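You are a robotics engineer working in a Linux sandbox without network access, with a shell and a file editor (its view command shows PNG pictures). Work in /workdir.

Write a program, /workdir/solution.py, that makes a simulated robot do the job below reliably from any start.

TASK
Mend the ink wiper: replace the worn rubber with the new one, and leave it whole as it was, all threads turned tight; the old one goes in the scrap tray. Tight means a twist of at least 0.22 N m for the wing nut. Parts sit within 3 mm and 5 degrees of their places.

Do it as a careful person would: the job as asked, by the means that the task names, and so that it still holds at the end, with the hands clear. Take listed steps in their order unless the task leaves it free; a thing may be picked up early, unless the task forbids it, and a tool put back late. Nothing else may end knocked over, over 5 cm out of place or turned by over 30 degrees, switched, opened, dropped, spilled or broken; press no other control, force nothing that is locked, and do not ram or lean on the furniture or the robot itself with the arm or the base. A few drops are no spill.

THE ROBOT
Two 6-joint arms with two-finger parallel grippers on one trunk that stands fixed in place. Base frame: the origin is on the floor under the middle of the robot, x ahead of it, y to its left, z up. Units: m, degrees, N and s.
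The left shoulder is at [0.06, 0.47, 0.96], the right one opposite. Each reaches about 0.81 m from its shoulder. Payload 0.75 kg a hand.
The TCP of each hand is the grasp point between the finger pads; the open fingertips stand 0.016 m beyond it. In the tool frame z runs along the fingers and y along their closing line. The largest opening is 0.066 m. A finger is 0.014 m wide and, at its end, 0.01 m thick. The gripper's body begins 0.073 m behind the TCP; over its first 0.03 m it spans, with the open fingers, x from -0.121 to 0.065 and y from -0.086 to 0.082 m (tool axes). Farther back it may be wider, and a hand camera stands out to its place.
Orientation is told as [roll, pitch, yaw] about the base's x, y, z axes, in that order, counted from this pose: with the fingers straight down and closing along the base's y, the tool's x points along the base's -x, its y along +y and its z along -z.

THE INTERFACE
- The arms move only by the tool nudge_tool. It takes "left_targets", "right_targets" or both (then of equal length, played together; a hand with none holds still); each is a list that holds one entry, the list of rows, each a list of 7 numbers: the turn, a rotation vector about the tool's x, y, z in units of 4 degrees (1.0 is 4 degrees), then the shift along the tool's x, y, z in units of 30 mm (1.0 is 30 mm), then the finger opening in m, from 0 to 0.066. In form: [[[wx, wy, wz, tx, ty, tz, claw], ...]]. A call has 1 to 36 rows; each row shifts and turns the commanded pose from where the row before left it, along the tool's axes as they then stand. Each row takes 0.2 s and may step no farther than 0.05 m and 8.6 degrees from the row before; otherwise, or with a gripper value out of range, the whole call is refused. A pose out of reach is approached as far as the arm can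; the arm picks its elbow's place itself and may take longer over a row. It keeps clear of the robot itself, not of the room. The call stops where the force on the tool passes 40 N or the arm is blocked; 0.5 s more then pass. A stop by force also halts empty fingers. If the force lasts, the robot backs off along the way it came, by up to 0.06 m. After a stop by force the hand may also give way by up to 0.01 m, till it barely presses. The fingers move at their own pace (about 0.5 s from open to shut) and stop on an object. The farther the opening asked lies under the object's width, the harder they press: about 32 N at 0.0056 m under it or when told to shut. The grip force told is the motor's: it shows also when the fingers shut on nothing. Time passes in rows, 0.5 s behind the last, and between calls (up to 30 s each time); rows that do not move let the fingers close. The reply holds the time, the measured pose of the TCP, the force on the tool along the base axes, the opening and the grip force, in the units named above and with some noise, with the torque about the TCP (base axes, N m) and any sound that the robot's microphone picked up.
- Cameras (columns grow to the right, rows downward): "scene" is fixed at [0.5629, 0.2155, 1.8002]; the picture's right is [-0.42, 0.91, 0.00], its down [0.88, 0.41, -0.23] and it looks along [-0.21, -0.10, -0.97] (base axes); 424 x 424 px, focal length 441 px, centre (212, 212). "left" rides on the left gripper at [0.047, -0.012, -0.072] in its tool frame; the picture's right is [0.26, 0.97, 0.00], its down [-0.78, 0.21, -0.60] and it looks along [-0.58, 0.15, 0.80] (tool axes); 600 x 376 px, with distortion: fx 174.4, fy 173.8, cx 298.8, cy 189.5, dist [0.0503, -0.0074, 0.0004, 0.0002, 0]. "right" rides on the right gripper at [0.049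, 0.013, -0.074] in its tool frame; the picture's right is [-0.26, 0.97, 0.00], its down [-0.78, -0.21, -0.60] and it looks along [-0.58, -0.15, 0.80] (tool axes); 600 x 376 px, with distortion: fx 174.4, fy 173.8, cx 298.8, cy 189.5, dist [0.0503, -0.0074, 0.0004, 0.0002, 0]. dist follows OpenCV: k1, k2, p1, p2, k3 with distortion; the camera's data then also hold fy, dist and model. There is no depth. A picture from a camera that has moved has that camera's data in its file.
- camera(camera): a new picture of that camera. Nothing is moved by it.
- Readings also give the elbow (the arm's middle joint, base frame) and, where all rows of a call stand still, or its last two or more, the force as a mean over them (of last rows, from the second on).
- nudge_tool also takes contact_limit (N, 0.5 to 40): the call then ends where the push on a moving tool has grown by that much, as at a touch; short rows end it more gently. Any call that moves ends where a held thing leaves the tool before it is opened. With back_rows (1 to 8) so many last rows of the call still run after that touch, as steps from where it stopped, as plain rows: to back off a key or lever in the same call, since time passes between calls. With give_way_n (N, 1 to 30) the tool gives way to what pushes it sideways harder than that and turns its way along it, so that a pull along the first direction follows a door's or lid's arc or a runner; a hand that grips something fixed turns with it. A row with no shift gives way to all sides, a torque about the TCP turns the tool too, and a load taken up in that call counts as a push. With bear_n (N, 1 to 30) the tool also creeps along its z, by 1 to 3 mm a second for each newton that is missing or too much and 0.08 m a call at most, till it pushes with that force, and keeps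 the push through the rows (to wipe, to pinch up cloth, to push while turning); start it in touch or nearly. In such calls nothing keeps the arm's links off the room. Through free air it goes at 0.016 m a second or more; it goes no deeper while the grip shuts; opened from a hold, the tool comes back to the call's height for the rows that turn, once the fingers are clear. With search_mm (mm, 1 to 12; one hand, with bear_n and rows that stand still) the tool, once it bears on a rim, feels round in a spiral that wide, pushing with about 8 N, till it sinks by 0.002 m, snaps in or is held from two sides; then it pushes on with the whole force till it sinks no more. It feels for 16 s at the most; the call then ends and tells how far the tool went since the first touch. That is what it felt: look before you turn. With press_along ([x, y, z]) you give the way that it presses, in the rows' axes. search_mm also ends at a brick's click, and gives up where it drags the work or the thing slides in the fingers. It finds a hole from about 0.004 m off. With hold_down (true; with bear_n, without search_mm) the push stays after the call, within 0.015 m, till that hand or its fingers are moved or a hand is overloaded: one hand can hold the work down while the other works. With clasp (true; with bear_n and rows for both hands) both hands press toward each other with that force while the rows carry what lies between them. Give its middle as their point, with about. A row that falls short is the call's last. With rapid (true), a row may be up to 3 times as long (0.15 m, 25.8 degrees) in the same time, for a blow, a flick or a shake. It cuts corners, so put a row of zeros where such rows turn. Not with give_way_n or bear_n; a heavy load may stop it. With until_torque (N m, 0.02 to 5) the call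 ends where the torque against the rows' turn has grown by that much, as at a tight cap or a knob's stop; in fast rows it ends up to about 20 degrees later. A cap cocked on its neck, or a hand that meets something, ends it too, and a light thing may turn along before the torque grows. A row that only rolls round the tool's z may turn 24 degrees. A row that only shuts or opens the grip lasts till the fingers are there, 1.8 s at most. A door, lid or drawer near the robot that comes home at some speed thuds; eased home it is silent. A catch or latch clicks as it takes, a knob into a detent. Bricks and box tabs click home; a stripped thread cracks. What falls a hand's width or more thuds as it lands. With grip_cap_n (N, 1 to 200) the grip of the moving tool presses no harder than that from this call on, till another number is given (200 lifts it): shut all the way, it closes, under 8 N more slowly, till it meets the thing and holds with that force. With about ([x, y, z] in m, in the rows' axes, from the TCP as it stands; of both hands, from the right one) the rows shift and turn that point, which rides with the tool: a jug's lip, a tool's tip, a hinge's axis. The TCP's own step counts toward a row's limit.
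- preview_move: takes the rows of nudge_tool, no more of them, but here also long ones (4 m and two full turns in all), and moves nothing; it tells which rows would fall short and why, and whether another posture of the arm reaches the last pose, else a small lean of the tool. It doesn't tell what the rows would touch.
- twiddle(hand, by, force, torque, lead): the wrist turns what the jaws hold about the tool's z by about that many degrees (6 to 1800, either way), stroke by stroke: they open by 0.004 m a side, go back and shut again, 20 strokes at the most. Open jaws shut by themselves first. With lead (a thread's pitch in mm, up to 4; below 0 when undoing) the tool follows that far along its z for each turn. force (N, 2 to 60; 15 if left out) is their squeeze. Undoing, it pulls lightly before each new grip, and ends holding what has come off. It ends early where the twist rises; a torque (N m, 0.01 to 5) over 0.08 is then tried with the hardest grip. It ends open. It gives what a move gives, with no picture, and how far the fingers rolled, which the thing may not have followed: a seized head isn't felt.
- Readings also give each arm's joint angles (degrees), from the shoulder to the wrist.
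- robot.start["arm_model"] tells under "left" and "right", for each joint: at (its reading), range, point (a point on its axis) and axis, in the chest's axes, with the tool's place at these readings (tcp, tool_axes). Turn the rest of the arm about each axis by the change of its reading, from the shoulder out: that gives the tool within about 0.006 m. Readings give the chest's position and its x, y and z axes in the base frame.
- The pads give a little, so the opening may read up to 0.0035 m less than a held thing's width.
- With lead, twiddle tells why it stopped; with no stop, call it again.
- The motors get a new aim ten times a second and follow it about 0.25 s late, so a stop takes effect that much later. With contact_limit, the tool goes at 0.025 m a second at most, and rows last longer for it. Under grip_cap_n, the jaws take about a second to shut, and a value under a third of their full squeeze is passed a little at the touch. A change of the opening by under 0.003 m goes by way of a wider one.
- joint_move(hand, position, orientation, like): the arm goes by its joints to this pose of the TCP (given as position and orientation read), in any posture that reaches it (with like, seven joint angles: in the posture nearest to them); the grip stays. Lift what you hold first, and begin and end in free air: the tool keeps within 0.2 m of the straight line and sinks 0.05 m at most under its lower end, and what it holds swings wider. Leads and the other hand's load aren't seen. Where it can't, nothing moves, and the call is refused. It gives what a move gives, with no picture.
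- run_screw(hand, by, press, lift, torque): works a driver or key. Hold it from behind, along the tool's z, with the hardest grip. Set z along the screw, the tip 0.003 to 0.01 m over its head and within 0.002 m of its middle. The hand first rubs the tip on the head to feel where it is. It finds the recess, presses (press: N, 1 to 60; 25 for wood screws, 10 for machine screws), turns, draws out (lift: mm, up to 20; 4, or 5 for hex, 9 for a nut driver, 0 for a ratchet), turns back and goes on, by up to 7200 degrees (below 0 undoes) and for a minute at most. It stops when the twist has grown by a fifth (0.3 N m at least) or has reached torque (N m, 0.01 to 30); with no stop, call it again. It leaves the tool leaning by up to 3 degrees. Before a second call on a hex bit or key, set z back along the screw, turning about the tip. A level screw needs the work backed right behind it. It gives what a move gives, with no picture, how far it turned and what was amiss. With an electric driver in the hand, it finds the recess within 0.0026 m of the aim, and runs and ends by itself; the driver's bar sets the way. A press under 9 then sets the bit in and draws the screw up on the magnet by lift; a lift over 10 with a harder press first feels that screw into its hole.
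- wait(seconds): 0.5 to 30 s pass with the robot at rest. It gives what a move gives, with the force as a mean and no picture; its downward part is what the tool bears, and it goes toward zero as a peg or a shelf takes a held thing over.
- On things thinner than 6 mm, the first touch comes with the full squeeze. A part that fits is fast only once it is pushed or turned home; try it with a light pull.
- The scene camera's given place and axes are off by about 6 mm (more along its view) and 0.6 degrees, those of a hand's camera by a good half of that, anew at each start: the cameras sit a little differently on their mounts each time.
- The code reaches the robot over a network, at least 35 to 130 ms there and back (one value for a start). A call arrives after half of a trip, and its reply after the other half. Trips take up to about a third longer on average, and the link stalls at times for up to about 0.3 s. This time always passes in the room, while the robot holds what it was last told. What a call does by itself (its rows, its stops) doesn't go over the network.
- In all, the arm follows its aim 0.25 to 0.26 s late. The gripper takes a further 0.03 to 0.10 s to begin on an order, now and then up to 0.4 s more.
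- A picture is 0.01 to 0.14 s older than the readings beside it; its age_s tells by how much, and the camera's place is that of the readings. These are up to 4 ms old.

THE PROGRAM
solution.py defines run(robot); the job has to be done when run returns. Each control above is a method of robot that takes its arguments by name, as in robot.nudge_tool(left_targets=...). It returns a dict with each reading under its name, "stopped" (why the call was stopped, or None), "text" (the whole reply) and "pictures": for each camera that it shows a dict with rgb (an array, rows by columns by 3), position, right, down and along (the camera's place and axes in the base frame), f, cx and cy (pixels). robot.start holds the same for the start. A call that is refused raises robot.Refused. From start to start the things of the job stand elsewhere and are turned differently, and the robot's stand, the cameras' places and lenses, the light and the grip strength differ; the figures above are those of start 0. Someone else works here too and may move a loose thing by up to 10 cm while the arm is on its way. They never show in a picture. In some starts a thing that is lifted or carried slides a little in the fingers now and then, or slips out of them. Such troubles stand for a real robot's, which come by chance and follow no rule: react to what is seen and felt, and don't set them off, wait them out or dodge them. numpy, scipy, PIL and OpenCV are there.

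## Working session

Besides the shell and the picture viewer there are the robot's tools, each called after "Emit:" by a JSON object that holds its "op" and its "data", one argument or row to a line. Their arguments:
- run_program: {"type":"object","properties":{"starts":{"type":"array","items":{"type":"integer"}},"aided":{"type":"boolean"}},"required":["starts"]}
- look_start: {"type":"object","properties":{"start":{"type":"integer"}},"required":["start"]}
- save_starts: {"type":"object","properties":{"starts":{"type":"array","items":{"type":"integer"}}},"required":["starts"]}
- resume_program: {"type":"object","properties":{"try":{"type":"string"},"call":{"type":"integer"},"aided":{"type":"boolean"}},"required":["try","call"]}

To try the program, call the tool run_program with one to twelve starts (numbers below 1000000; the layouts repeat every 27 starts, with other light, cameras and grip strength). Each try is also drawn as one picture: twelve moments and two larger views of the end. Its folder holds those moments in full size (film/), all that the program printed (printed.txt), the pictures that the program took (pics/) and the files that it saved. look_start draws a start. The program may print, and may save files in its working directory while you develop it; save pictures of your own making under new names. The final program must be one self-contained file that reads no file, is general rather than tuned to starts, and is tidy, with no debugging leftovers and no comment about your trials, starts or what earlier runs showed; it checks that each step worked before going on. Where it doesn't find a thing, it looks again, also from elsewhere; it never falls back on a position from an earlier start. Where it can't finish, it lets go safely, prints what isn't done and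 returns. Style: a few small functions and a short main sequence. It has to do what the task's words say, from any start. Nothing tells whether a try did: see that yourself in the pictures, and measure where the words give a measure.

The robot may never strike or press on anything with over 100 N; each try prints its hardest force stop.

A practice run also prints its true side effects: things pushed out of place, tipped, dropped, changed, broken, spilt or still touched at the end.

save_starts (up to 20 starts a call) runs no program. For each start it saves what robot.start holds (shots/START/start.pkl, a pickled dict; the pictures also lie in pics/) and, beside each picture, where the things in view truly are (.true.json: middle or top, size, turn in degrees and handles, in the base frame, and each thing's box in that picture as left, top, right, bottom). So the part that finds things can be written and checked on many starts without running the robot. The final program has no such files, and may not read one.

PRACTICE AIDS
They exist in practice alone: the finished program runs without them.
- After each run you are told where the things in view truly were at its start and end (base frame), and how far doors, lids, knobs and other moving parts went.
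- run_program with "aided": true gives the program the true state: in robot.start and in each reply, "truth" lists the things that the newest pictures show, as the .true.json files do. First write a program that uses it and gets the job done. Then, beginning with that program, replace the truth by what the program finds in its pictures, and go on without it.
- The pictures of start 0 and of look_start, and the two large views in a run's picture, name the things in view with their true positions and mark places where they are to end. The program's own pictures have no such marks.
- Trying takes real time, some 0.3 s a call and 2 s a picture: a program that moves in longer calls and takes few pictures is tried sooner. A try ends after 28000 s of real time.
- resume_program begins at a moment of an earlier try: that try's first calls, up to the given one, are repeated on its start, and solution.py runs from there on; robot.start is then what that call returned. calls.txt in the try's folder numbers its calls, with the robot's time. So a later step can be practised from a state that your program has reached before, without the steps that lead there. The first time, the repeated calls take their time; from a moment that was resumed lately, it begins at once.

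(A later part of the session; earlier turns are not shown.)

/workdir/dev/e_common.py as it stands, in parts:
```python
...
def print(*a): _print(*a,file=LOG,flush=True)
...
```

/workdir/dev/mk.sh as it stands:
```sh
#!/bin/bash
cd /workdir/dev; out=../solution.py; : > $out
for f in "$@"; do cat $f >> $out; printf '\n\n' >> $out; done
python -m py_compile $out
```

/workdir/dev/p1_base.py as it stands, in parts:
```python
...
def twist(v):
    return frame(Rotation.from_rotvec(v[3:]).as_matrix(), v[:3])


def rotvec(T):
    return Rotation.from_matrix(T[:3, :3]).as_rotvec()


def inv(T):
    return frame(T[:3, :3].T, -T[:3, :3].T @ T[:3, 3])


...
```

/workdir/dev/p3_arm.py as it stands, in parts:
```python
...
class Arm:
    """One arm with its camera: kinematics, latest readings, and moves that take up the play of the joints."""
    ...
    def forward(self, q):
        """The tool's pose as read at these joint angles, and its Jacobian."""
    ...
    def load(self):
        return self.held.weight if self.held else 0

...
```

View /workdir/dev/a.png

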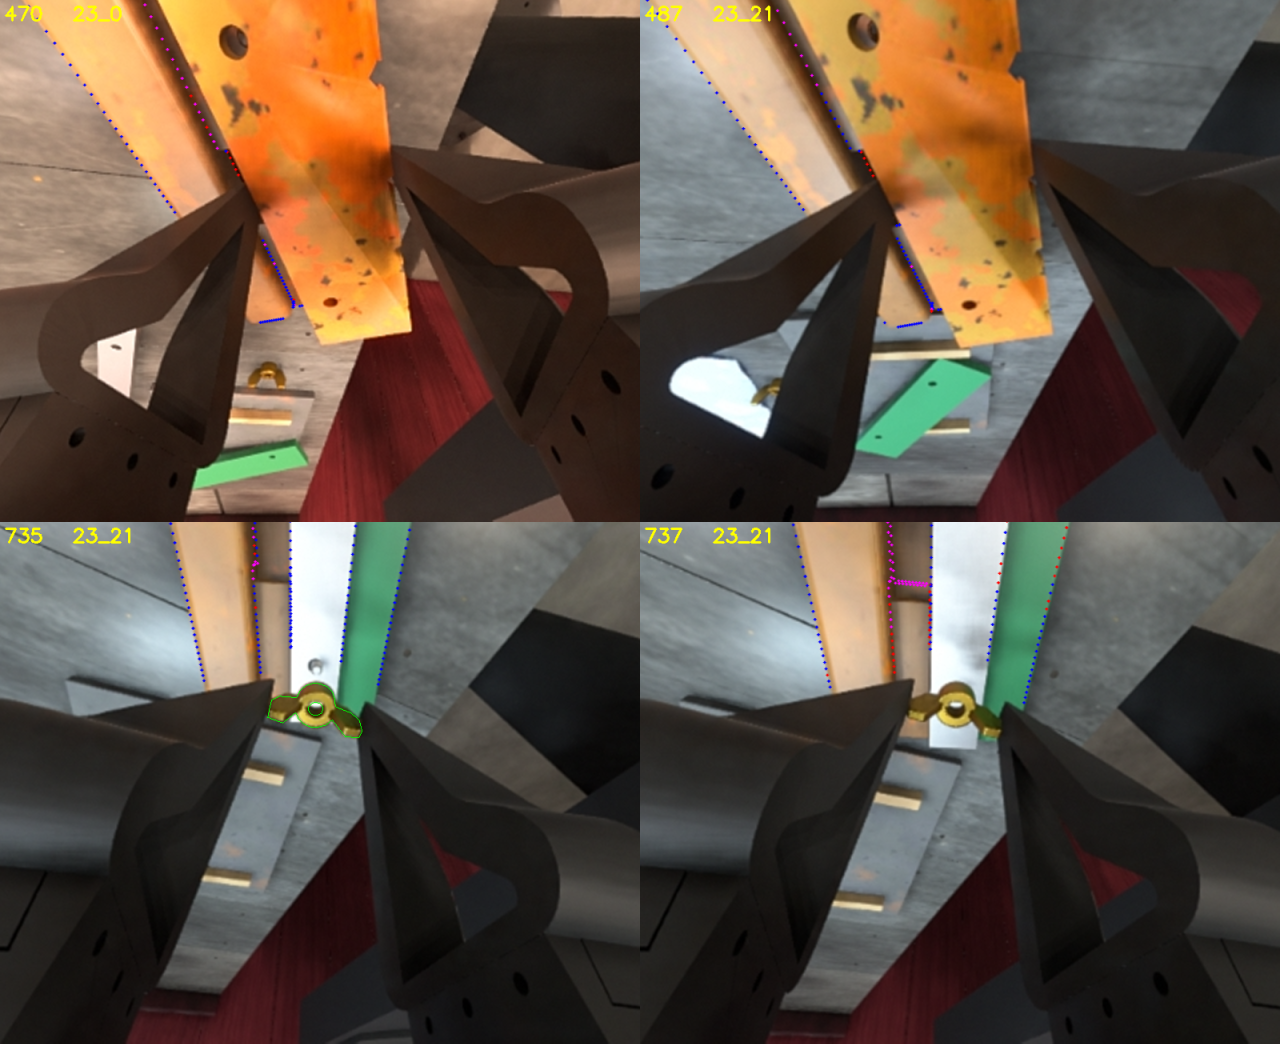

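```bash
cd /workdir/dev; cat > an39.py <<'E'
import pickle,numpy as np
np.set_printoptions(suppress=True,linewidth=200,precision=2)
for r in '0 8 21 5 12 2'.split():
  S=pickle.load(open(f'/workdir/runs/023_start{r}/sends.pkl','rb'))
  for side in ('left','right'):
    X=[s for s in S if s['side']==side]; rows=[]
    for a,b in zip(X,X[1:]):
        if b['by'] in('steer','go') and b['F'][2]<5 and not b['held']:
            rows.append(np.r_[np.degrees(b['q'][5]),np.degrees(b['command']-b['q']),np.degrees(b['q']-a['q'])])
    rows=np.array(rows)
    if len(rows)<30: continue
    out=[]
    for j in (0,3,4,5):
        m=np.abs(rows[:,7+j])>.15; R=np.radians(rows[m,0]); A=np.c_[np.ones(m.sum()),np.cos(R),np.sin(R),np.sign(rows[m,7+j])]
        c=np.linalg.lstsq(A,rows[m,1+j],rcond=None)[0]; out.append(f'j{j} {c} sd{np.std(rows[m,1+j]-A@c):.2f}')
    print(r,side[0],len(rows),' '.join(out))
E
python an39.py
```

```text
0 l 99 j0 [0.15 0.01 0.13 0.12] sd0.13 j3 [ 0.09 -0.01 -0.01  0.04] sd0.19 j4 [ 0.06 -0.01  0.02  0.14] sd0.25 j5 [-0.11  0.   -0.1   0.1 ] sd0.18
0 r 68 j0 [-0.3   0.42 -0.12 -0.03] sd0.12 j3 [ 0.37 -0.37 -0.   -0.01] sd0.11 j4 [-0.34  0.46 -0.01  0.02] sd0.20 j5 [-0.18  0.22 -0.03  0.09] sd0.18
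8 l 216 j0 [-1.    1.48  0.82  0.36] sd0.45 j3 [-0.15  0.03  0.    0.07] sd0.11 j4 [-0.85  0.34  0.74 -0.05] sd0.50 j5 [-0.05 -0.32 -0.03  0.  ] sd0.42
8 r 51 j0 [ 0.17 -0.28 -0.11  0.03] sd0.16 j3 [ 0.06 -0.07 -0.02  0.03] sd0.17 j4 [-0.05  0.04  0.07  0.13] sd0.21 j5 [0.06 0.17 0.23 0.09] sd0.28
21 l 205 j0 [-0.03 -0.04  0.    0.09] sd0.33 j3 [-0.07 -0.02 -0.1   0.01] sd0.25 j4 [-0.01  0.11 -0.14  0.07] sd0.33 j5 [0.02 0.05 0.06 0.07] sd0.21
21 r 365 j0 [ 0.09 -0.01  0.02  0.04] sd0.28 j3 [ 0.07 -0.08  0.03  0.02] sd0.22 j4 [ 0.05  0.04 -0.02  0.09] sd0.30 j5 [-0.11 -0.12  0.    0.12] sd0.38
5 l 151 j0 [ 0.8  -0.5   0.77  0.31] sd0.23 j3 [ 0.06 -0.1  -0.12 -0.  ] sd0.13 j4 [ 0.03 -0.06  0.11  0.12] sd0.27 j5 [-0.09 -0.49 -0.21  0.03] sd0.43
12 r 262 j0 [ 0.37 -0.34 -0.54  0.05] sd0.61 j3 [ 0.23 -0.85 -0.74 -0.28] sd0.60 j4 [-0.14 -0.45 -0.42  0.08] sd0.77 j5 [-0.17 -0.03 -0.04  0.11] sd0.46
2 l 198 j0 [-0.09 -0.01  0.25  0.03] sd0.23 j3 [-0.13  0.13 -0.11  0.03] sd0.14 j4 [ 0.1   0.22 -0.4   0.16] sd0.27 j5 [-0.21  0.06  0.21  0.09] sd0.27
2 r 119 j0 [-1.39  1.38  0.33  0.12] sd0.20 j3 [-0.05  0.06  0.04  0.04] sd0.15 j4 [ 0.01  0.12 -0.05  0.16] sd0.25 j5 [ 0.17 -0.14  0.05  0.12] sd0.21
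```

```bash
cd /workdir/runs; grep -B22 -m1 -A14 "TROUBLE" 023_start8/log.txt | cut -c1-180; echo; grep -B14 -m1 -A10 "TROUBLE" 023_start5/log.txt | cut -c1-180
```

```text
 391 c328  size_up -> [ 28.7 154.7] fit z 27.7 s0.74 true [  56.9 -289.7    9.    20. ]t0 [ 55.2   0.2  39.  155. ]t0
 394 c329  creep 53.2>49.9 of 50.7  [ 2.2 -1.6 -0.2] tilt9.1 b[-0.72, 1.8]
 408 c344  wind -> False roll 139 z 29.2 w32.3 T-0.07 F[4.6, -5.1, 0.3]
 413 c348  creep 54.2>47.5 of 51.2  [ 3.6 -2.7  0.2] tilt10.2 b[-0.85, 2.02]
 416 c353  creep 48.0>51.3 of 51.2  [ 1.4 -1.1  0.1] tilt9.6 b[-0.88, 2.13]
 427 c364  wind -> False roll 138 z 29.7 w32.2 T-0.03 F[6.1, -6.3, 6.8]
 432 c368  creep 56.6>51.2 of 51.7  [ 3.5 -2.9  0.1] tilt10.9 b[-0.98, 2.4]
 446 c383  wind -> False roll 137 z 30.2 w32.2 T-0.04 F[1.3, -0.7, 0.1]
 451 c387  locate wiper [-9.7 16.  -0.9 -0.4  0.2 -5.5] s0.76 n154 k2 d[0.12, 0.12, 0.22]
 451 c387  size_up -> [ 30.2 -29.6] fit z 29.6 s0.72 true [  97.7 -297.6    9.    26. ]t0 [ 55.4   0.4  40.  -27. ]t0
 453 c388  creep 57.4>52.7 of 52.2  [ 3.  -4.2 -0.1] tilt16.0 b[-1.2, 2.82]
 456 c393  creep 54.9>49.5 of 52.2  [ 2.9 -3.3  0.3] tilt15.9 b[-1.24, 2.89]
 461 c399  creep 49.7>51.5 of 52.2  [ 1.6 -1.2  0. ] tilt15.3 b[-1.35, 2.92]
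 468 c406  wind -> False roll 130 z 30.7 w32.2 T-0.01 F[1.9, -1.6, -0.2]
 474 c410  creep 58.0>49.3 of 52.7  [ 5.2 -5.6  0.1] tilt17.3 b[-1.44, 3.06]
 478 c416  creep 49.2>53.6 of 52.7  [ 3.5 -1.5  0.1] tilt16.4 b[-1.6, 3.29]
 489 c427  wind -> False roll 130 z 31.2 w32.4 T-0.06 F[-5.8, 9.3, -1.6]
 493 c431  locate wiper [-12.3  20.    1.8   7.4   1.4  11.1] s0.88 n186 k2 d[0.11, 0.13, 0.25]
 493 c431  size_up -> [ 31.2 -49.8] fit z 32.0 s0.68 true [  47.3 -330.3    9.    15. ]t0 [ 55.3  -2.4  43.  -48. ]t8
 496 c433  creep 58.8>53.7 of 53.2  [ 3.2 -2.9  0.2] tilt17.0 b[-1.75, 3.35]
 510 c448  wind -> False roll 122 z 31.7 w32.2 T0.0 F[-6.7, 7.8, 0.3]
 514 c452  locate wiper [-1.3  0.3  1.6  0.2  0.1  1.4] s0.83 n193 k2 d[0.17, 0.16, 0.31]
 514 c452  TROUBLE a wing nut is not on its stud
 514 c452 free_hands
 522 c460  creep 60.6>84.4 of 84.6  [ 2.9 -1.3  0.1] tilt1.5 b[-2.35, 3.68]
 524 c463 survey wiper wing nut1
 530 c466  update wing nut1 [301.9  93.4 750.   22.5] wing[ 504. -223.  759.]y45.0t0 wing[327.  83. 783.]y-155.0t9
 530 c466 examine wing nut1
 535 c468  locate wing nut1 [ 0.8 -3.1 18.   0.   0.  -2.8] s0.60 n169 k4 [303.9  90.8 768.   19.6] wing[ 504. -223.  759.]y45.0t0 wing[327.  83. 783.]y-155.0t9
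 535 c468 free_hands
 539 c472 survey wiper wing nut1
 543 c474 examine wing nut1
 547 c476  locate wing nut1 [ 16.8 -70.7   0.    0.    0.   12. ] s0.60 n160 k6 [343.4  29.9 768.   31.6] wing[ 504. -223.  759.]y45.0t0 wing[327.  83. 783.]y-155.0t9
 547 c476 leg left g0.0 [444.1 300.  750.   90. ] False
 547 c476 take left wing nut1 g0.0
 551 c478  locate wing nut1 [15.8 50.1  0.   0.   0.  -6.6] s0.44 n266 k10 [330.6  80.9 768.   25. ] wing[ 504. -223.  759.]y45.0t0 wing[327.  83. 783.]y-155.0t9
 551 c478 examine wing nut1

 393 c318  creep 54.1>51.6 of 52.2  [-0.7  0.3 -0.4] tilt1.2 b[-0.18, 0.55]
 397 c321  wind -> False roll 155 z 30.7 w32.6 T-0.05 F[-1.8, 1.0, -2.1]
 402 c325  locate wiper [-3.5 -3.1 -0.   0.3 -0.   1.5] s0.90 n231 k2 d[0.14, 0.14, 0.23]
 402 c325  size_up -> [ 30.7 -46.8] fit z 30.5 s0.74 true [-118.     8.3    9.    96. ]t0 [ 54.7   0.3  40.  -45. ]t0
 409 c330  wind -> False roll 155 z 31.2 w32.3 T-0.03 F[-9.3, 5.2, -0.3]
 413 c334  locate wiper [-0.7 -2.  -0.   0.  -0.2 -1.1] s0.90 n235 k2 d[0.13, 0.13, 0.21]
 413 c334  size_up -> [ 31.2 133.2] fit z 31.4 s0.73 true [-117.     8.4    9.    97. ]t0 [ 55.3   0.3  41.  136. ]t0
 422 c341  wind -> False roll 154 z 31.7 w32.7 T-0.08 F[12.4, -6.0, 4.5]
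 426 c345  locate wiper [-0.8 -0.5 -0.6 -0.   0.  -0. ] s0.90 n248 k2 d[0.14, 0.11, 0.18]
 426 c345  size_up -> [ 31.7 -48.2] fit z 31.7 s0.71 true [-116.1    9.5    9.    97. ]t0 [ 55.3   0.3  41.  -46. ]t0
 429 c347  creep 59.5>49.9 of 53.7  [ 2.4 -1.7 -0.3] tilt5.1 b[-0.31, 0.7]
 432 c351  creep 49.9>54.7 of 53.7  [-0.4  0.1 -0.1] tilt4.2 b[-0.45, 0.63]
 436 c354  wind -> False roll 152 z 32.2 w32.4 T-0.01 F[-5.2, 2.3, -0.9]
 441 c358  locate wiper [-0.1 -0.6 -0.1 -0.  -0.1 -0.5] s0.90 n245 k2 d[0.15, 0.11, 0.18]
 441 c358  TROUBLE a wing nut is not on its stud
 441 c358 free_hands
 449 c367  creep 60.7>86.5 of 84.7  [ 0.2  0.9 -0.1] tilt0.0 b[-0.63, 0.54]
 451 c370 survey wiper wing nut1
 457 c373  update wing nut1 [620.1 210.1 750.  -99.4] wing[588. 353. 759.]y0.0t0 wing[538. 202. 777.]y67.0t144
 457 c373 examine wing nut1
 463 c375  locate failed wing nut1 s0.26 n75 k10
 463 c375  TROUBLE the wing nut is not where it was
 463 c375 free_hands
 473 c379 survey wiper wing nut1
 478 c382  update wing nut1 [620.  209.6 750.  -94.2] wing[588. 353. 759.]y0.0t0 wing[538. 202. 777.]y67.0t144
```

```bash
cd /workdir/dev; sed -n '/===== put_by wing nut1/,/c329/p' ../runs/023_start8/log.txt | cut -c1-170 | grep -v "locate\|size_up" ; cat > an40.py <<'E'
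import pickle,numpy as np,sys
np.set_printoptions(suppress=True,linewidth=200,precision=2,sign=' ',floatmode='fixed')
S=pickle.load(open(f'/workdir/runs/{sys.argv[1]}/sends.pkl','rb')); last={}
for s in S:
    a=last.get(s['side']); last[s['side']]=s
    if a and int(sys.argv[2])<=s['call']<=int(sys.argv[3]):
        print(s['call'],s['side'][0],f"{s['by']:5s} z{(s['z']-.75)*1000:5.1f} el{np.degrees(s['q'][2]):5.1f} r{np.degrees(s['q'][5]):4.0f} L",np.degrees(s['command']-s['q']),'dq',np.degrees(s['q']-a['q'])[:5],'b',np.degrees(s['bias'][1:3]),'F',*s['F'])
E
python an40.py 023_start8 268 312
```

```text
 197 c162 ===== put_by wing nut1
 197 c162 survey wiper wing nut1
 204 c165 wiper_leg left g0.4 [-82.7  53.5   0.    0.    0.    0. ]
 204 c165 examine wiper
 212 c167 wiper_leg left g0.4 [-94.5  44.5   0.    0.    0.    0. ]
 212 c167 take left wiper g0.4
 228 c175  calibrate -> True
 244 c191  creep 51.9>28.1 of 29.6  [-0.3 -0.5 -0.3] tilt0.6 b[0.2, -0.02]
 248 c195  creep 28.1>29.0 of 29.6  [-0.3 -0.5 -0.2] tilt0.8 b[0.01, 0.02]
 253 c202  closed w29.7 [-10.2  46.4  29.2]
 257 c207  creep 29.2>41.5 of 39.2  [-0.4  1.3  0.4] tilt0.2 b[-0.46, 0.16]
 257 c208  regard [ 1.7 -0.7  0.6 -0.4 -0.2  0.3] s0.68 n101 k3 d[0.32, 0.09, 0.12] rel [ 1.3 -1.5 12.8 -0.3  0.  -0.2] true 
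 261 c209 lay left 
 268 c218  creep 42.4>28.7 of 16.7 TOUCH [-0.7  0.5  0.3] tilt0.6 b[0.11, 0.32]
 268 c218  release lead -0.3 T -0.01 F [-2.7, 4.9, 9.9] w 0.0297
 275 c226  creep 28.7>45.6 of 44.7  [ 0.3  1.1 -0.2] tilt0.5 b[-0.21, 0.19]
 276 c228 unscrew wing nut1
 276 c228  approach wing nut1 1
 276 c228   examine wing nut1
 297 c247  creep 73.1>48.3 of 48.0  [ 0.4 -0.7 -0. ] tilt0.5 b[0.25, -0.05]
 303 c251  wind -> False roll 150 z 26.5 w32.6 T-0.02 F[-0.2, -0.1, 10.4]
 311 c259  creep 53.0>49.0 of 48.5  [0.1 0.  0. ] tilt1.3 b[0.25, 0.16]
 316 c262  wind -> False roll 148 z 27.0 w32.3 T-0.05 F[0.9, -1.3, 0.1]
 321 c266  creep 51.9>46.9 of 49.0  [ 1.5 -0.4 -0. ] tilt2.2 b[0.18, 0.33]
 327 c271  wind -> False roll 147 z 27.5 w32.6 T-0.08 F[-2.1, 3.5, 1.1]
 332 c275  creep 52.0>44.1 of 49.5  [ 2.4 -1.3 -0.1] tilt3.3 b[-0.01, 0.67]
 336 c279  creep 44.1>49.3 of 49.5  [ 0.  -0.1 -0.2] tilt3.0 b[-0.29, 0.86]
 340 c282  wind -> False roll 147 z 28.0 w32.6 T0.0 F[0.3, -0.5, -0.2]
 348 c289  creep 51.8>47.7 of 50.0  [ 0.7 -1.1 -0.1] tilt4.8 b[-0.36, 0.9]
 350 c291  creep 48.3>49.6 of 50.0  [ 1.9 -2.2 -0.1] tilt5.6 b[-0.44, 1.08]
 356 c296  wind -> False roll 145 z 28.5 w32.6 T-0.05 F[-0.7, 0.5, 0.0]
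 361 c300  creep 52.2>50.1 of 50.5  [ 2.1 -0.4  0.2] tilt5.5 b[-0.44, 1.13]
 367 c304  wind -> False roll 145 z 29.0 w32.4 T-0.08 F[-2.7, 3.2, 0.7]
 373 c309  creep 56.8>49.5 of 51.0  [ 1.9 -1.8  0. ] tilt6.6 b[-0.63, 1.61]
 387 c324  wind -> False roll 144 z 29.5 w32.7 T-0.04 F[1.6, -1.7, 4.8]
 394 c329  creep 53.2>49.9 of 50.7  [ 2.2 -1.6 -0.2] tilt9.1 b[-0.72, 1.8]
268 l steer z 49.4 el 57.5 r -32 L [ 0.25 -1.08  0.26  0.00 -0.79 -0.36] dq [ 0.02  0.01 -0.27 -0.00  0.26] b [ 0.19  0.46] F -6.3 7.1 0.8
269 l press z 50.2 el 57.3 r -32 L [-0.02 -1.12  0.32 -0.07 -0.48  0.04] dq [ 0.02  0.05 -0.25  0.07  0.48] b [ 0.17  0.54] F -5.0 6.8 0.9
270 l grip  z 50.2 el 57.2 r -32 L [ 0.01 -1.16  0.40  0.02 -0.47 -0.02] dq [-0.03  0.04 -0.09 -0.09 -0.01] b [ 0.17  0.54] F 4.7 -4.8 4.9
271 l spin  z 50.3 el 57.2 r 147 L [ 0.01 -1.14  0.38 -0.12 -0.45  0.75] dq [ 0.00 -0.02  0.02  0.14 -0.02] b [ 0.17  0.54] F -2.1 3.5 1.1
272 l press z 50.3 el 57.2 r 147 L [-0.01 -1.07  0.10 -0.00  0.02  0.01] dq [ 0.01 -0.02  0.04  0.00 -0.02] b [ 0.17  0.54] F -1.6 3.2 -0.1
273 l grip  z 52.0 el 56.8 r 147 L [-0.03 -1.12  0.55 -0.01 -0.73 -0.07] dq [ 0.02  0.05 -0.45  0.01  0.75] b [ 0.16  0.67] F -3.6 4.4 1.7
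274 l spin  z 52.0 el 56.9 r -32 L [-0.03 -1.08  0.47 -0.09 -0.38 -0.46] dq [-0.00 -0.04  0.08  0.08 -0.35] b [ 0.17  0.65] F -0.1 -0.1 1.1
275 l steer z 44.1 el 56.9 r -33 L [ 0.23 -1.00  0.63 -0.07 -0.72 -0.49] dq [-0.03  0.81  0.01 -0.01  0.13] b [-0.01  0.67] F -5.4 6.5 1.0
276 l steer z 44.1 el 56.8 r -33 L [ 0.25 -1.29  0.32  0.04 -0.63 -0.44] dq [ 0.07  0.02 -0.04 -0.04 -0.48] b [-0.02  0.68] F -1.3 3.6 0.4
277 l steer z 46.8 el 56.4 r -33 L [ 0.17 -2.19  0.34 -0.06 -0.54 -0.31] dq [ 0.07 -0.05 -0.45  0.09  0.91] b [-0.08  0.79] F -2.2 2.9 -1.9
278 l steer z 47.8 el 56.3 r -33 L [ 0.15 -2.39  0.14 -0.03 -0.50 -0.27] dq [ 0.01 -0.04 -0.13 -0.03  0.03] b [-0.19  0.80] F -1.0 2.0 -2.3
279 l steer z 49.3 el 56.0 r -33 L [ 0.05 -2.51  0.30  0.05 -0.55 -0.20] dq [-0.05 -0.02 -0.26 -0.09  0.22] b [-0.29  0.86] F 0.2 -0.2 -2.9
280 l press z 49.1 el 55.9 r -33 L [ 0.02 -1.62  0.54 -0.03 -0.15 -0.01] dq [-0.02  0.06 -0.07  0.03  0.15] b [-0.31  0.88] F 3.3 -4.7 -0.9
281 l grip  z 48.7 el 56.1 r -33 L [-0.01 -1.57  0.37 -0.12 -0.08  0.05] dq [ 0.03 -0.04  0.17  0.09 -0.07] b [-0.31  0.88] F 3.8 -4.0 -0.1
282 l spin  z 49.7 el 55.9 r 147 L [ 0.02 -1.57  0.57 -0.14 -0.43  0.37] dq [-0.03 -0.00 -0.20  0.02  0.35] b [-0.31  0.88] F 0.3 -0.5 -0.2
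283 l press z 49.8 el 55.9 r 147 L [ 0.06 -1.58  0.52  0.08 -0.32 -0.29] dq [-0.06  0.01 -0.03 -0.08  0.32] b [-0.31  0.88] F -2.8 3.8 0.2
284 l grip  z 49.8 el 55.9 r 147 L [ 0.06 -1.58  0.52  0.08 -0.32 -0.29] dq [ 0.00 -0.00  0.00 -0.00 -0.00] b [-0.31  0.88] F 1.4 -1.0 -0.2
285 l spin  z 49.8 el 56.0 r -33 L [ 0.07 -1.51  0.38  0.07 -0.25 -0.56] dq [-0.00 -0.07  0.13  0.01 -0.07] b [-0.29  0.84] F -2.6 2.8 -1.1
287 l steer z 50.7 el 55.9 r -34 L [ 0.14 -1.61  0.58 -0.05 -0.33 -0.18] dq [-0.01  0.06 -0.13  0.05  1.36] b [-0.31  0.88] F -2.3 2.8 -0.2
288 l steer z 51.8 el 55.7 r -34 L [ 0.11 -1.51  0.63 -0.15 -0.86  0.16] dq [ 0.09 -0.04 -0.14  0.15  0.15] b [-0.30  0.92] F -4.5 6.2 -0.5
289 l steer z 47.7 el 55.9 r -34 L [ 0.12 -1.04  0.77 -0.09 -0.52 -0.24] dq [ 0.01  0.35  0.14 -0.06 -0.41] b [-0.36  0.90] F -4.1 4.5 0.8
290 l steer z 48.3 el 55.5 r -35 L [ 0.03 -1.73  0.89 -0.10 -0.87  0.13] dq [ 0.00  0.13 -0.38  0.10  0.09] b [-0.39  1.01] F -4.8 6.5 0.0
291 l steer z 49.6 el 55.3 r -34 L [ 0.13 -2.49  0.78 -0.08 -0.79  0.02] dq [-0.01  0.01 -0.24 -0.02  1.17] b [-0.44  1.08] F -1.4 2.4 -1.8
292 l steer z 49.6 el 55.4 r -34 L [ 0.10 -1.62  0.60 -0.03 -0.62 -0.20] dq [ 0.04 -0.06  0.10  0.03 -0.62] b [-0.42  1.05] F -0.5 1.2 -0.8
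293 l steer z 49.6 el 55.3 r -34 L [ 0.08 -1.68  0.68  0.08 -0.67 -0.33] dq [-0.03  0.01 -0.01 -0.08 -0.05] b [-0.42  1.06] F -0.4 0.7 0.6
294 l press z 49.6 el 55.4 r -34 L [-0.00 -1.67  0.67 -0.01  0.00 -0.10] dq [ 0.00 -0.00  0.00  0.01 -0.00] b [-0.42  1.06] F 3.1 -5.3 -0.1
295 l grip  z 49.7 el 55.3 r -34 L [-0.03 -1.70  0.75  0.03 -0.26 -0.09] dq [ 0.02  0.03 -0.08 -0.03  0.27] b [-0.42  1.06] F 0.0 -0.2 -0.3
296 l spin  z 51.1 el 54.9 r 145 L [ 0.07 -1.78  1.16 -0.09 -0.95  0.41] dq [-0.10  0.08 -0.42  0.11  0.68] b [-0.42  1.06] F -0.7 0.5 0.0
297 l press z 51.3 el 54.9 r 146 L [ 0.03 -1.63  0.61  0.05 -0.77 -0.37] dq [-0.03 -0.04  0.07 -0.05  0.77] b [-0.42  1.06] F -6.3 7.5 -1.2
298 l grip  z 51.5 el 54.9 r 145 L [ 0.03 -1.62  0.63  0.02 -0.72  0.04] dq [-0.00 -0.01 -0.03  0.03 -0.04] b [-0.42  1.06] F -3.3 4.4 -0.4
299 l spin  z 52.2 el 54.7 r -34 L [ 0.03 -1.66  0.88  0.01 -0.42 -0.29] dq [-0.00  0.04 -0.25  0.01 -0.30] b [-0.43  1.14] F 0.4 -1.2 0.4
300 l steer z 50.1 el 54.7 r -35 L [ 0.20 -1.00  1.04 -0.12 -0.81 -0.16] dq [ 0.02  0.17  0.08  0.14 -0.49] b [-0.44  1.13] F -1.7 1.6 2.0
301 l steer z 50.5 el 54.2 r -35 L [ 0.19 -1.94  1.34 -0.00 -1.18  0.03] dq [ 0.16  0.26 -0.58  0.00  0.33] b [-0.52  1.31] F -4.8 6.2 -0.4
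302 l press z 51.1 el 53.9 r -35 L [-0.02 -1.82  1.13 -0.04 -0.79 -0.00] dq [ 0.02  0.06 -0.20  0.04  0.79] b [-0.53  1.37] F -3.1 4.1 0.2
303 l grip  z 51.4 el 54.1 r -35 L [ 0.07 -1.71  0.97  0.00 -0.81 -0.20] dq [-0.09 -0.11  0.16 -0.04  0.03] b [-0.53  1.37] F -5.9 10.1 0.7
304 l spin  z 53.8 el 53.5 r 145 L [ 0.10 -1.76  1.55  0.16 -1.16  0.63] dq [-0.03  0.05 -0.58 -0.16  0.35] b [-0.53  1.37] F -2.7 3.2 0.7
305 l press z 53.9 el 53.7 r 145 L [ 0.00 -1.70  0.82  0.05 -0.70 -0.35] dq [-0.00 -0.08  0.18 -0.05  0.70] b [-0.53  1.37] F -6.4 9.1 -3.8
306 l grip  z 54.0 el 53.6 r 144 L [-0.02 -1.74  0.91 -0.05 -0.74  0.10] dq [ 0.02  0.04 -0.10  0.11  0.04] b [-0.55  1.40] F -4.6 6.5 -0.5
307 l spin  z 56.8 el 53.0 r -35 L [ 0.01 -1.76  1.53 -0.05 -0.90 -0.65] dq [-0.03  0.01 -0.61 -0.00  0.16] b [-0.55  1.58] F -0.7 0.9 0.3
308 l steer z 53.0 el 53.1 r -35 L [ 0.18 -1.22  1.59 -0.01 -1.01 -0.47] dq [-0.02  0.36  0.07 -0.03 -0.27] b [-0.59  1.61] F -0.7 0.6 1.2
309 l steer z 49.5 el 53.2 r -36 L [ 0.22 -1.26  1.55 -0.02 -0.98 -0.32] dq [ 0.03  0.30  0.13  0.02 -0.28] b [-0.63  1.61] F -1.2 1.5 2.4
310 l steer z 49.5 el 53.2 r -36 L [ 0.20 -1.88  1.27 -0.03 -0.94 -0.27] dq [ 0.04  0.01 -0.03  0.03 -0.20] b [-0.63  1.62] F 0.6 -1.1 -0.8
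311 l steer z 49.5 el 53.2 r -36 L [ 0.21 -1.85  1.20  0.00 -0.89 -0.21] dq [ 0.01 -0.02  0.04 -0.00 -0.02] b [-0.62  1.61] F -1.7 1.1 0.5
312 l steer z 49.5 el 53.1 r -36 L [ 0.21 -1.91  1.31  0.00 -0.97 -0.12] dq [ 0.00  0.04 -0.07 -0.00  0.04] b [-0.63  1.63] F -1.1 0.0 0.6
```

```bash
cd /workdir/dev; cat > an41.py <<'E'
import pickle,numpy as np,sys
np.set_printoptions(suppress=True,linewidth=200,precision=2,sign=' ',floatmode='fixed')
K=np.array([43,265,227,10,37,10])
S=pickle.load(open(f'/workdir/runs/{sys.argv[1]}/sends.pkl','rb')); step=int(sys.argv[4]) if len(sys.argv)>4 else 1
for s in [s for s in S if int(sys.argv[2])<=s['call']<=int(sys.argv[3])][::step]:
    W=np.r_[s['F'],s['T']]; real=-(s['J'].T@W)/K; hang=s['sag']-s['bias']-s['J'][2]*s['load']/K
    d=s['command']-s['q']-real-hang; c=s['J']@d
    print(s['call'],s['side'][0],f"{s['by']:5s} el{np.degrees(s['q'][2]):5.1f} r{np.degrees(s['q'][5]):4.0f} drift",np.degrees(d),'cart',(c[:3]*1000).round(1),np.degrees(c[3:]).round(1))
E
python an41.py 023_start8 170 312 3
```

```text
170 l calibrate el 30.6 r   0 drift [-0.12  0.41  1.70  0.53  3.45 -0.20] cart [-13.90  12.80 -13.10] [ 4.10  3.80 -0.30]
177 l go    el 60.7 r  63 drift [-0.47 -0.68  0.26  0.37 -1.34  0.25] cart [-2.00 -7.60  5.70] [-1.70 -0.70 -0.30]
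182 l steer el 62.9 r  64 drift [-0.77 -0.08 -0.22  1.22 -1.41 -0.09] cart [ -5.80 -12.00   2.00] [-2.10 -0.00 -0.60]
185 l steer el 63.6 r  64 drift [-0.08  0.71 -0.03 -0.51  0.17 -0.35] cart [-0.70  2.30 -6.70] [ 1.00  0.10 -0.60]
188 l steer el 63.8 r  64 drift [ 0.18  0.76  0.07 -0.67 -0.08  0.31] cart [ 1.60  4.00 -7.60] [ 0.90 -0.00  0.20]
191 l steer el 63.8 r  65 drift [ 0.76  0.52  0.22 -0.86  0.00  0.11] cart [ 6.40  8.40 -6.00] [ 1.00 -0.20  0.50]
194 l steer el 63.9 r  65 drift [-0.18 -0.29  0.01  0.74  0.23 -0.29] cart [-3.10 -2.30  2.40] [-0.40  0.50 -0.10]
197 l steer el 63.7 r  64 drift [-0.73 -0.07 -0.24  0.50 -0.73 -0.03] cart [-4.70 -8.70  2.00] [-1.10 -0.20 -0.70]
200 l steer el 63.9 r  64 drift [ 0.02  0.07 -0.24  0.03  0.09 -0.26] cart [ 0.50 -0.60  0.50] [-0.00 -0.00 -0.20]
203 l steer el 63.8 r  64 drift [ 0.04 -1.16 -0.23 -0.35 -1.35 -0.23] cart [ 6.50 -7.20 13.40] [-2.00 -1.80 -0.50]
206 l steer el 63.2 r  64 drift [-0.38 -1.06  0.18  0.62 -1.54  0.23] cart [-0.50 -9.70 10.00] [-2.40 -0.90 -0.10]
210 l go    el 90.4 r  75 drift [-0.30 -1.03  0.19  0.12 -2.45 -0.39] cart [  1.30 -11.00   8.70] [-3.00 -1.20 -1.00]
213 l steer el 90.6 r  75 drift [ 0.34  0.51  0.52 -0.44 -0.05  0.68] cart [ 1.20  6.10 -6.50] [ 0.90  0.20  0.70]
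216 l steer el 90.9 r  76 drift [ 0.52  0.50  0.33 -0.56 -0.35  0.91] cart [ 3.70  5.00 -5.40] [ 0.40 -0.10  1.00]
219 l press el 91.0 r  76 drift [ 0.29 -0.21 -0.17 -2.20 -0.98 -0.20] cart [ 9.10 -1.70  3.80] [-0.40 -2.00 -1.40]
222 l steer el 91.0 r  76 drift [-0.33 -0.55 -0.06  0.33 -0.79 -0.17] cart [-1.30 -6.20  5.10] [-1.40 -0.30 -0.40]
225 l steer el 91.0 r  76 drift [-0.50 -0.59 -0.03  1.22 -0.32 -0.16] cart [-5.30 -6.00  4.70] [-1.30  0.50  0.00]
229 l go    el 64.5 r  -0 drift [-0.47  0.90  0.31  0.54  2.48 -0.48] cart [-11.90   5.80 -10.30] [ 2.70  2.60 -0.80]
235 l steer el 58.4 r -30 drift [-0.20  0.07 -0.01 -0.13  0.12  0.21] cart [-1.50 -0.50 -0.60] [ 0.20  0.00 -0.00]
238 l steer el 58.4 r -30 drift [ 0.19  0.15  0.32 -0.06  0.80  0.04] cart [-1.20  5.00 -3.20] [ 1.10  0.70  0.20]
241 l steer el 58.6 r -30 drift [-0.31  0.64  0.14  0.91 -0.30 -0.17] cart [-5.60 -2.60 -6.90] [-0.10  1.00 -0.20]
244 l steer el 59.0 r -30 drift [-0.33  0.59  0.17  0.69 -0.71 -0.06] cart [-4.40 -3.30 -6.50] [-0.30  0.60 -0.20]
247 l steer el 59.9 r -30 drift [-0.20  0.64  0.22  0.66  0.24 -0.19] cart [-5.50  0.60 -7.30] [ 0.50  1.10 -0.20]
250 l press el 59.7 r -30 drift [ 0.14  0.35 -0.07  0.75 -0.51  0.19] cart [-0.10 -1.60 -3.00] [-0.60  0.40  0.60]
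253 l grip  el 59.3 r 150 drift [ 0.05  0.56  0.58  0.19  1.75 -0.03] cart [-6.40  8.60 -8.60] [ 2.20  1.80  0.10]
257 l steer el 58.6 r -31 drift [ 0.04  0.54  1.39  0.21  2.22 -0.24] cart [ -9.90  13.10 -12.40] [ 3.20  2.60 -0.10]
260 l press el 58.8 r -31 drift [ 0.21  0.15  0.21  0.11  0.32  0.31] cart [-0.20  3.20 -2.60] [ 0.50  0.50  0.60]
263 l press el 58.3 r 148 drift [-0.20  0.04  0.02  1.56 -0.29 -0.19] cart [-5.20 -4.80 -0.40] [-1.00  1.00  0.10]
266 l steer el 57.9 r -32 drift [ 0.54  0.50  0.48 -0.39 -0.49 -0.06] cart [ 4.00  5.60 -7.20] [ 0.60 -0.00  0.30]
269 l press el 57.3 r -32 drift [-0.10  0.29  1.25  0.17  1.93 -0.08] cart [-9.50 10.40 -9.00] [ 2.70  2.20 -0.10]
272 l press el 57.2 r 147 drift [ 0.38  0.30  0.74 -1.11  0.93 -0.17] cart [ 1.30 10.70 -6.60] [ 2.20  0.30 -0.20]
275 l steer el 56.9 r -33 drift [-0.21  0.41  1.55  0.70  1.68 -0.51] cart [-12.40   9.70 -11.40] [ 2.60  2.70 -0.50]
278 l steer el 56.3 r -33 drift [ 0.34 -0.78  0.84 -0.39  0.10 -0.62] cart [ 2.20  4.70  3.50] [ 0.30 -0.20 -0.40]
281 l grip  el 56.1 r -33 drift [ 0.51 -0.48  0.37 -0.11 -1.72 -0.08] cart [ 7.50 -1.30  2.70] [-1.40 -1.20  0.40]
284 l grip  el 55.9 r 147 drift [ 0.48 -0.37  0.78 -0.26 -0.95 -0.25] cart [ 4.70  3.00 -0.30] [-0.30 -0.50  0.20]
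288 l steer el 55.7 r -34 drift [ 0.07  0.05  1.61 -0.57  1.47  0.06] cart [-5.90 12.40 -8.00] [ 2.80  1.40 -0.10]
291 l steer el 55.3 r -34 drift [ 0.31 -0.97  1.45 -0.34 -0.19 -0.05] cart [ 0.90  5.70  2.30] [ 0.40 -0.10  0.20]
294 l press el 55.4 r -34 drift [-0.45 -0.61  0.62  1.00 -1.80 -0.17] cart [-3.40 -8.30  2.60] [-2.00 -0.30 -0.30]
297 l press el 54.9 r 146 drift [-0.44  0.03  1.72  0.16  1.85 -0.05] cart [-12.90   9.50  -7.90] [ 2.80  2.30 -0.50]
300 l steer el 54.7 r -35 drift [-0.16  0.10  1.48 -0.08  0.08 -0.24] cart [-5.70  5.80 -8.00] [ 1.40  0.90 -0.40]
303 l grip  el 54.1 r -35 drift [ 0.87 -0.20  2.10 -1.67  2.48 -0.26] cart [ 0.30 23.30 -7.50] [ 4.50  1.30  0.10]
306 l grip  el 53.6 r 144 drift [ 0.09 -0.21  1.86  0.12  1.49  0.29] cart [-7.90 11.50 -6.40] [ 2.50  1.90  0.40]
309 l steer el 53.2 r -36 drift [ 0.20 -0.21  1.93  0.47 -0.15 -0.11] cart [-4.80  7.10 -7.10] [ 1.00  1.30  0.20]
312 l steer el 53.1 r -36 drift [-0.41 -0.70  1.70  0.54 -0.69  0.10] cart [-7.10  0.00 -1.50] [-0.00  0.60 -0.10]
```

```bash
cd /workdir/dev; cat > an42.py <<'E'
import pickle,numpy as np,sys
np.set_printoptions(suppress=True,linewidth=200,precision=1,sign=' ',floatmode='fixed')
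K=np.array([43,265,227,10,37,10])
S=pickle.load(open(f'/workdir/runs/{sys.argv[1]}/sends.pkl','rb')); X=[s for s in S if s['side']==sys.argv[2] and s['F'][2]<5]; n=int(sys.argv[3])
for i in range(0,len(X),n):
    G=X[i:i+n]; d=[s['command']-s['q']-(s['sag']-s['bias']) for s in G]; c=np.mean([s['J']@x for s,x in zip(G,d)],0)
    print(G[0]['call'],f"el{np.degrees(G[0]['q'][2]):4.0f}",'lead',np.degrees(np.mean(d,0)),'cart',c[:3]*1000,np.degrees(c[3:]),'spins',sum(s['by']=='spin' for s in G))
E
python an42.py 023_start8 left 16; python an42.py 023_start21 right 40; python - <<'E'
import pickle,numpy as np
s=pickle.load(open('/workdir/runs/023_start8/state5.pkl','rb'))['start']['arm_model']['left'] if 1 else 0
for k,v in s.items(): print(k,v)
E
```

```text
1 el 125 lead [-0.0  0.4  0.3 -0.1 -0.0 -0.1] cart [-1.2  1.7 -5.5] [ 0.6  0.3 -0.1] spins 0
190 el  64 lead [ 0.0 -0.2 -0.0  0.1 -0.0 -0.0] cart [ 0.4 -0.7  2.2] [-0.2 -0.1  0.0] spins 0
206 el  63 lead [-0.0 -0.2  0.3  0.1 -0.1  0.2] cart [-1.2  0.8  0.5] [-0.1  0.1  0.2] spins 0
225 el  91 lead [ 0.1  0.3  0.0  0.0 -0.1 -0.1] cart [-0.0  0.5 -2.9] [ 0.1  0.2 -0.1] spins 1
245 el  60 lead [ 0.0  0.4  0.2 -0.0 -0.1 -0.1] cart [-0.7  1.5 -5.0] [ 0.4  0.3 -0.0] spins 2
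264 el  58 lead [ 0.1 -0.0  0.7 -0.0 -0.4 -0.2] cart [-0.3  2.1 -3.0] [ 0.2  0.1 -0.1] spins 3
280 el  56 lead [ 0.1 -0.4  1.0 -0.0 -0.5 -0.1] cart [-1.0  2.5 -1.3] [ 0.2  0.1 -0.0] spins 3
297 el  55 lead [ 0.1 -0.4  1.5 -0.0 -0.9 -0.2] cart [-1.3  3.4 -3.5] [ 0.2  0.2 -0.0] spins 3
313 el  53 lead [ 0.1 -0.6  1.7  0.0 -0.8 -0.2] cart [-1.7  3.7 -2.4] [ 0.2  0.2 -0.1] spins 2
330 el  52 lead [ 0.2 -0.7  1.9 -0.0 -0.8 -0.3] cart [-0.8  4.9 -1.9] [ 0.2  0.2 -0.1] spins 1
346 el  52 lead [ 0.3 -0.9  2.2 -0.0 -1.2 -0.3] cart [-0.3  4.7 -2.1] [ 0.0  0.1  0.0] spins 1
362 el  51 lead [ 0.3 -0.9  2.4 -0.0 -1.4 -0.2] cart [-0.5  5.1 -2.8] [ 0.1  0.0  0.1] spins 1
379 el  50 lead [ 0.2 -1.1  2.8 -0.1 -1.5 -0.3] cart [-1.8  5.8 -3.5] [ 0.3  0.2 -0.1] spins 2
396 el  49 lead [ 0.2 -1.4  3.0 -0.0 -1.4 -0.3] cart [-1.5  5.8 -0.6] [ 0.1  0.1 -0.0] spins 2
412 el  48 lead [ 0.4 -1.7  3.1 -0.0 -1.5 -0.2] cart [-0.2  5.9  0.8] [-0.1 -0.0  0.2] spins 1
428 el  47 lead [ 0.3 -1.6  3.4 -0.0 -1.6 -0.4] cart [-1.4  6.3 -0.4] [ 0.1  0.2 -0.0] spins 1
445 el  47 lead [ 0.2 -2.3  3.4 -0.1 -1.5 -0.3] cart [-1.0  4.9  5.2] [-0.4 -0.2 -0.0] spins 2
464 el  41 lead [ 0.5 -1.1  1.8 -0.1 -0.7 -0.4] cart [-0.9  6.1  1.1] [ 0.0 -0.1  0.1] spins 0
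495 el  81 lead [ 0.4 -1.2  2.1 -0.1 -1.0 -0.3] cart [-0.7  6.0  0.4] [ 0.0 -0.1  0.1] spins 0
526 el  82 lead [ 0.6 -1.1  1.8 -0.1 -0.8 -0.4] cart [-0.9  6.2  0.5] [ 0.1 -0.1  0.1] spins 0
559 el  90 lead [ 0.4 -0.9  1.6 -0.1 -0.7 -0.3] cart [-1.3  5.5  0.0] [ 0.1 -0.1  0.0] spins 0
3 el 125 lead [ 0.0  0.1  0.0 -0.2 -0.1 -0.0] cart [ 0.1 -0.3 -1.2] [-0.1 -0.1  0.0] spins 0
55 el  72 lead [ 0.0  0.3 -0.2 -0.0  0.0 -0.1] cart [-0.0  0.2 -1.5] [-0.1  0.1 -0.1] spins 6
289 el  63 lead [ 0.1  0.2 -0.1 -0.0 -0.0 -0.0] cart [-0.3  0.4 -1.2] [-0.1  0.0  0.0] spins 11
331 el  62 lead [ 0.1  0.0 -0.1 -0.0  0.0 -0.2] cart [-0.2  0.5  0.3] [ 0.0 -0.0 -0.1] spins 8
377 el  96 lead [ 0.2 -0.1  0.2  0.0 -0.2 -0.3] cart [-1.4  0.7 -1.1] [-0.1  0.0 -0.2] spins 0
422 el  55 lead [ 0.1 -0.1  0.2 -0.0 -0.1 -0.2] cart [-1.3  0.4  0.3] [-0.0 -0.1 -0.1] spins 0
470 el  53 lead [ 0.1 -0.7  0.1 -0.0 -0.1 -0.3] cart [-0.0  1.9  5.7] [ 0.4 -0.4 -0.2] spins 0
518 el  63 lead [ 0.2 -0.2  0.4 -0.0 -0.1 -0.4] cart [-2.0  0.8 -0.1] [ 0.0  0.0 -0.2] spins 0
563 el 103 lead [ 0.1  0.1 -0.0 -0.0  0.0 -0.2] cart [-0.7  0.6 -0.6] [-0.1  0.0 -0.1] spins 0
667 el  49 lead [ 0.2 -0.1 -0.1  0.1  0.1 -0.2] cart [-1.2  1.3  0.9] [ 0.0  0.0 -0.1] spins 0
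1021 el  93 lead [ 0.2 -0.5  0.2  0.0  0.1 -0.3] cart [-1.3  1.6  3.1] [ 0.1 -0.2 -0.1] spins 0
1071 el  64 lead [ 0.2 -0.3  0.0  0.0  0.2 -0.5] cart [-1.8  1.3  2.4] [ 0.0 -0.0 -0.2] spins 2
1117 el  67 lead [ 0.2 -0.4  0.1  0.0  0.2 -0.4] cart [-1.6  1.5  3.2] [ 0.1 -0.1 -0.1] spins 5
1163 el  66 lead [ 0.2 -0.5  0.3 -0.0  0.1 -0.3] cart [-1.6  0.6  3.1] [ 0.1 -0.1 -0.1] spins 5
1215 el  67 lead [ 0.2 -0.4 -0.1 -0.1  0.6 -0.4] cart [-1.7  1.1  4.5] [-0.1  0.0 -0.1] spins 2
1260 el  69 lead [ 0.1  0.1 -0.1 -0.1  0.3 -0.2] cart [-1.1 -0.1 -0.8] [-0.3  0.2 -0.1] spins 3
1307 el  64 lead [-0.0 -0.0  0.0 -0.2 -0.1  0.1] cart [ 0.9 -0.7 -0.3] [-0.1 -0.2  0.0] spins 0
1370 el  55 lead [-0.1  0.1 -0.3 -0.0  0.1  0.1] cart [ 1.0  0.2  1.1] [ 0.1 -0.2  0.0] spins 0
at [51.8, 15.59, 0.0, 76.09, 0.21, 89.26, 51.48]
range [[-175.0, 175.0], [-104.0, 70.0], [0.0, 0.0], [2.0, 178.0], [-175.0, 175.0], [-105.0, 126.0], [-175.0, 175.0]]
point [[0.06, 0.47, -0.048], [0.06, 0.47, 0.0], [0.06, 0.47, 0.0], [0.1453, 0.3615, 0.2729], [0.269, 0.2044, 0.2671], [0.3308, 0.1259, 0.2641], [0.3294, 0.127, 0.1594]]
axis [[0.0, 0.0, -1.0], [0.7858, 0.6184, 0.0], [0.0, 0.0, 0.0], [0.7858, 0.6184, 0.0], [-0.6182, 0.7855, 0.0295], [0.7858, 0.6185, -0.0036], [0.0131, -0.0108, 0.9999]]
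slides [False, False, False, False, False, False, False]
tcp [0.3283, 0.1281, 0.0644]
tool_axes [[-0.9999, 0.0046, 0.0123], [0.0047, 0.9999, 0.0107], [-0.0123, 0.0108, -0.9999]]
```

```bash
cd /workdir/dev; sed -n '268,275p' ../runs/023_start8/calls.txt | cut -c1-260; cat > an43.py <<'E'
import sys; exec(open('/workdir/dev/dbg.py').read())
class R: pass
for run,side,hi in (('023_start8','left',450),('023_start21','right',700),('023_start5','left',360)):
    r=R(); r.start=pickle.load(open(f'/workdir/runs/{run}/state5.pkl','rb'))['start']; arm=Arm(r,side)
    S=[s for s in pickle.load(open(f'/workdir/runs/{run}/sends.pkl','rb')) if s['side']==side and s['call']<hi]
    acc={}
    for a,b in zip(S,S[1:]):
        A,B=arm.forward(a['command'])[0],arm.forward(b['command'])[0]; d=(B[:3,3]-A[:3,3])*1000
        k=b['by']+(('+' if b['command'][5]>a['command'][5] else '-') if b['by']=='spin' else '')+('<.3' if np.linalg.norm(d)<.3 and b['by']!='spin' else '<1' if np.linalg.norm(d)<1 and b['by']!='spin' else '')
        acc.setdefault(k,[]).append(d)
    print(run,*[f'{k} n{len(v)} {np.sum(v,0).round(1)}' for k,v in sorted(acc.items()) if '<' in k or 'spin' in k],sep='\n   ')
E
python an43.py
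```

```text
268 323.1 s nudge_tool
269 323.8 s nudge_tool
270 324.8 s nudge_tool
271 327.4 s nudge_tool
272 328.2 s nudge_tool
273 329.1 s nudge_tool
274 331.7 s nudge_tool
275 332.5 s nudge_tool
023_start8
   calibrate<.3 n3 [0. 0. 0.]
   grip<.3 n27 [0. 0. 0.]
   press<1 n1 [-0.6  0.1  0.6]
   spin+ n14 [-1.7  3.8  0.4]
   spin- n12 [ 1.6 -3.5 -0.3]
   steer<.3 n63 [-1.2 -0.1  1.6]
   steer<1 n11 [1.2 0.1 2. ]
023_start21
   calibrate<.3 n3 [0. 0. 0.]
   grip<.3 n36 [0. 0. 0.]
   press<1 n8 [3.8 0.  2. ]
   spin+ n14 [-1.8 -1.1  0. ]
   spin- n12 [ 1.7  1.  -0. ]
   steer<.3 n13 [-0.8 -0.7  0.4]
   steer<1 n7 [ 0.5 -0.3 -0.3]
023_start5
   calibrate<.3 n3 [0. 0. 0.]
   grip<.3 n54 [0. 0. 0.]
   press<1 n12 [0.7 0.6 4.1]
   spin+ n27 [-3.5  1.1 -0.2]
   spin- n26 [ 3.4 -1.2  0.2]
   steer<1 n7 [-0.8 -2.   0.4]
```

```bash
cd /workdir/dev; python an40.py 023_start8 252 256 | cut -c1-60; cat > e16.py <<'E'
def run(robot):
    np.set_printoptions(suppress=True,linewidth=200,precision=2)
    def go(rows):
        return robot.nudge_tool(left_targets=[[list(map(float,r))+[.046] for r in rows]])
    def show(tag):
        go([[0,0,0,0,0,-.3]]); r=go([[0,0,0,0,0,.3],[0]*6]); print(tag,np.array(r['left_position'])*1000,r['left_orientation'],r['left_joint angles']); return r
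    go([[0,0,0,0,0,-.5]]*3); r=show('start'); print(r['text'][:700])
    s=1 if r['left_joint angles'][6]*-1<0 else -1
    s=1 if r['left_joint angles'][6]>0 else -1
    for tag,extra in (('pure',np.zeros(6)),('tiny',np.array([.004,.001,0,.0017,.0005,0]))):
        v=np.array([0,0,5.*s,0,0,0])+extra; T=twist(np.r_[v[3:]*.03,np.radians(v[:3]*4)]); I=inv(T); b=np.r_[np.degrees(rotvec(I))/4,I[:3,3]/.03]
        for k in range(2):
            for _ in range(8): go([v]*9); go([b]*9)
            show(tag)
    for size in (.005,.02,.1):
        for _ in range(12): go([[0,0,0,size,0,0]]); go([[0,0,0,0,size,0]]); go([[0,0,0,-size,-size,0]])
        show(f'tri{size}')
    for _ in range(30): go([[0]*6])
    show('still')
    for _ in range(20): go([[0,0,0,.005,0,0]])
    show('3mm in x by tiny')
E
./mk.sh p1_base.py e16.py
```

```text
252 l press z 48.4 el 59.4 r 150 L [ 0.00 -0.99 -0.48  0.05 
253 l grip  z 49.1 el 59.3 r 150 L [-0.02 -0.97 -0.37  0.01 
254 l spin  z 49.6 el 59.2 r -30 L [-0.01 -0.98 -0.27 -0.03 
256 l steer z 49.4 el 59.2 r -31 L [ 0.19 -1.03 -0.40  0.03 
```

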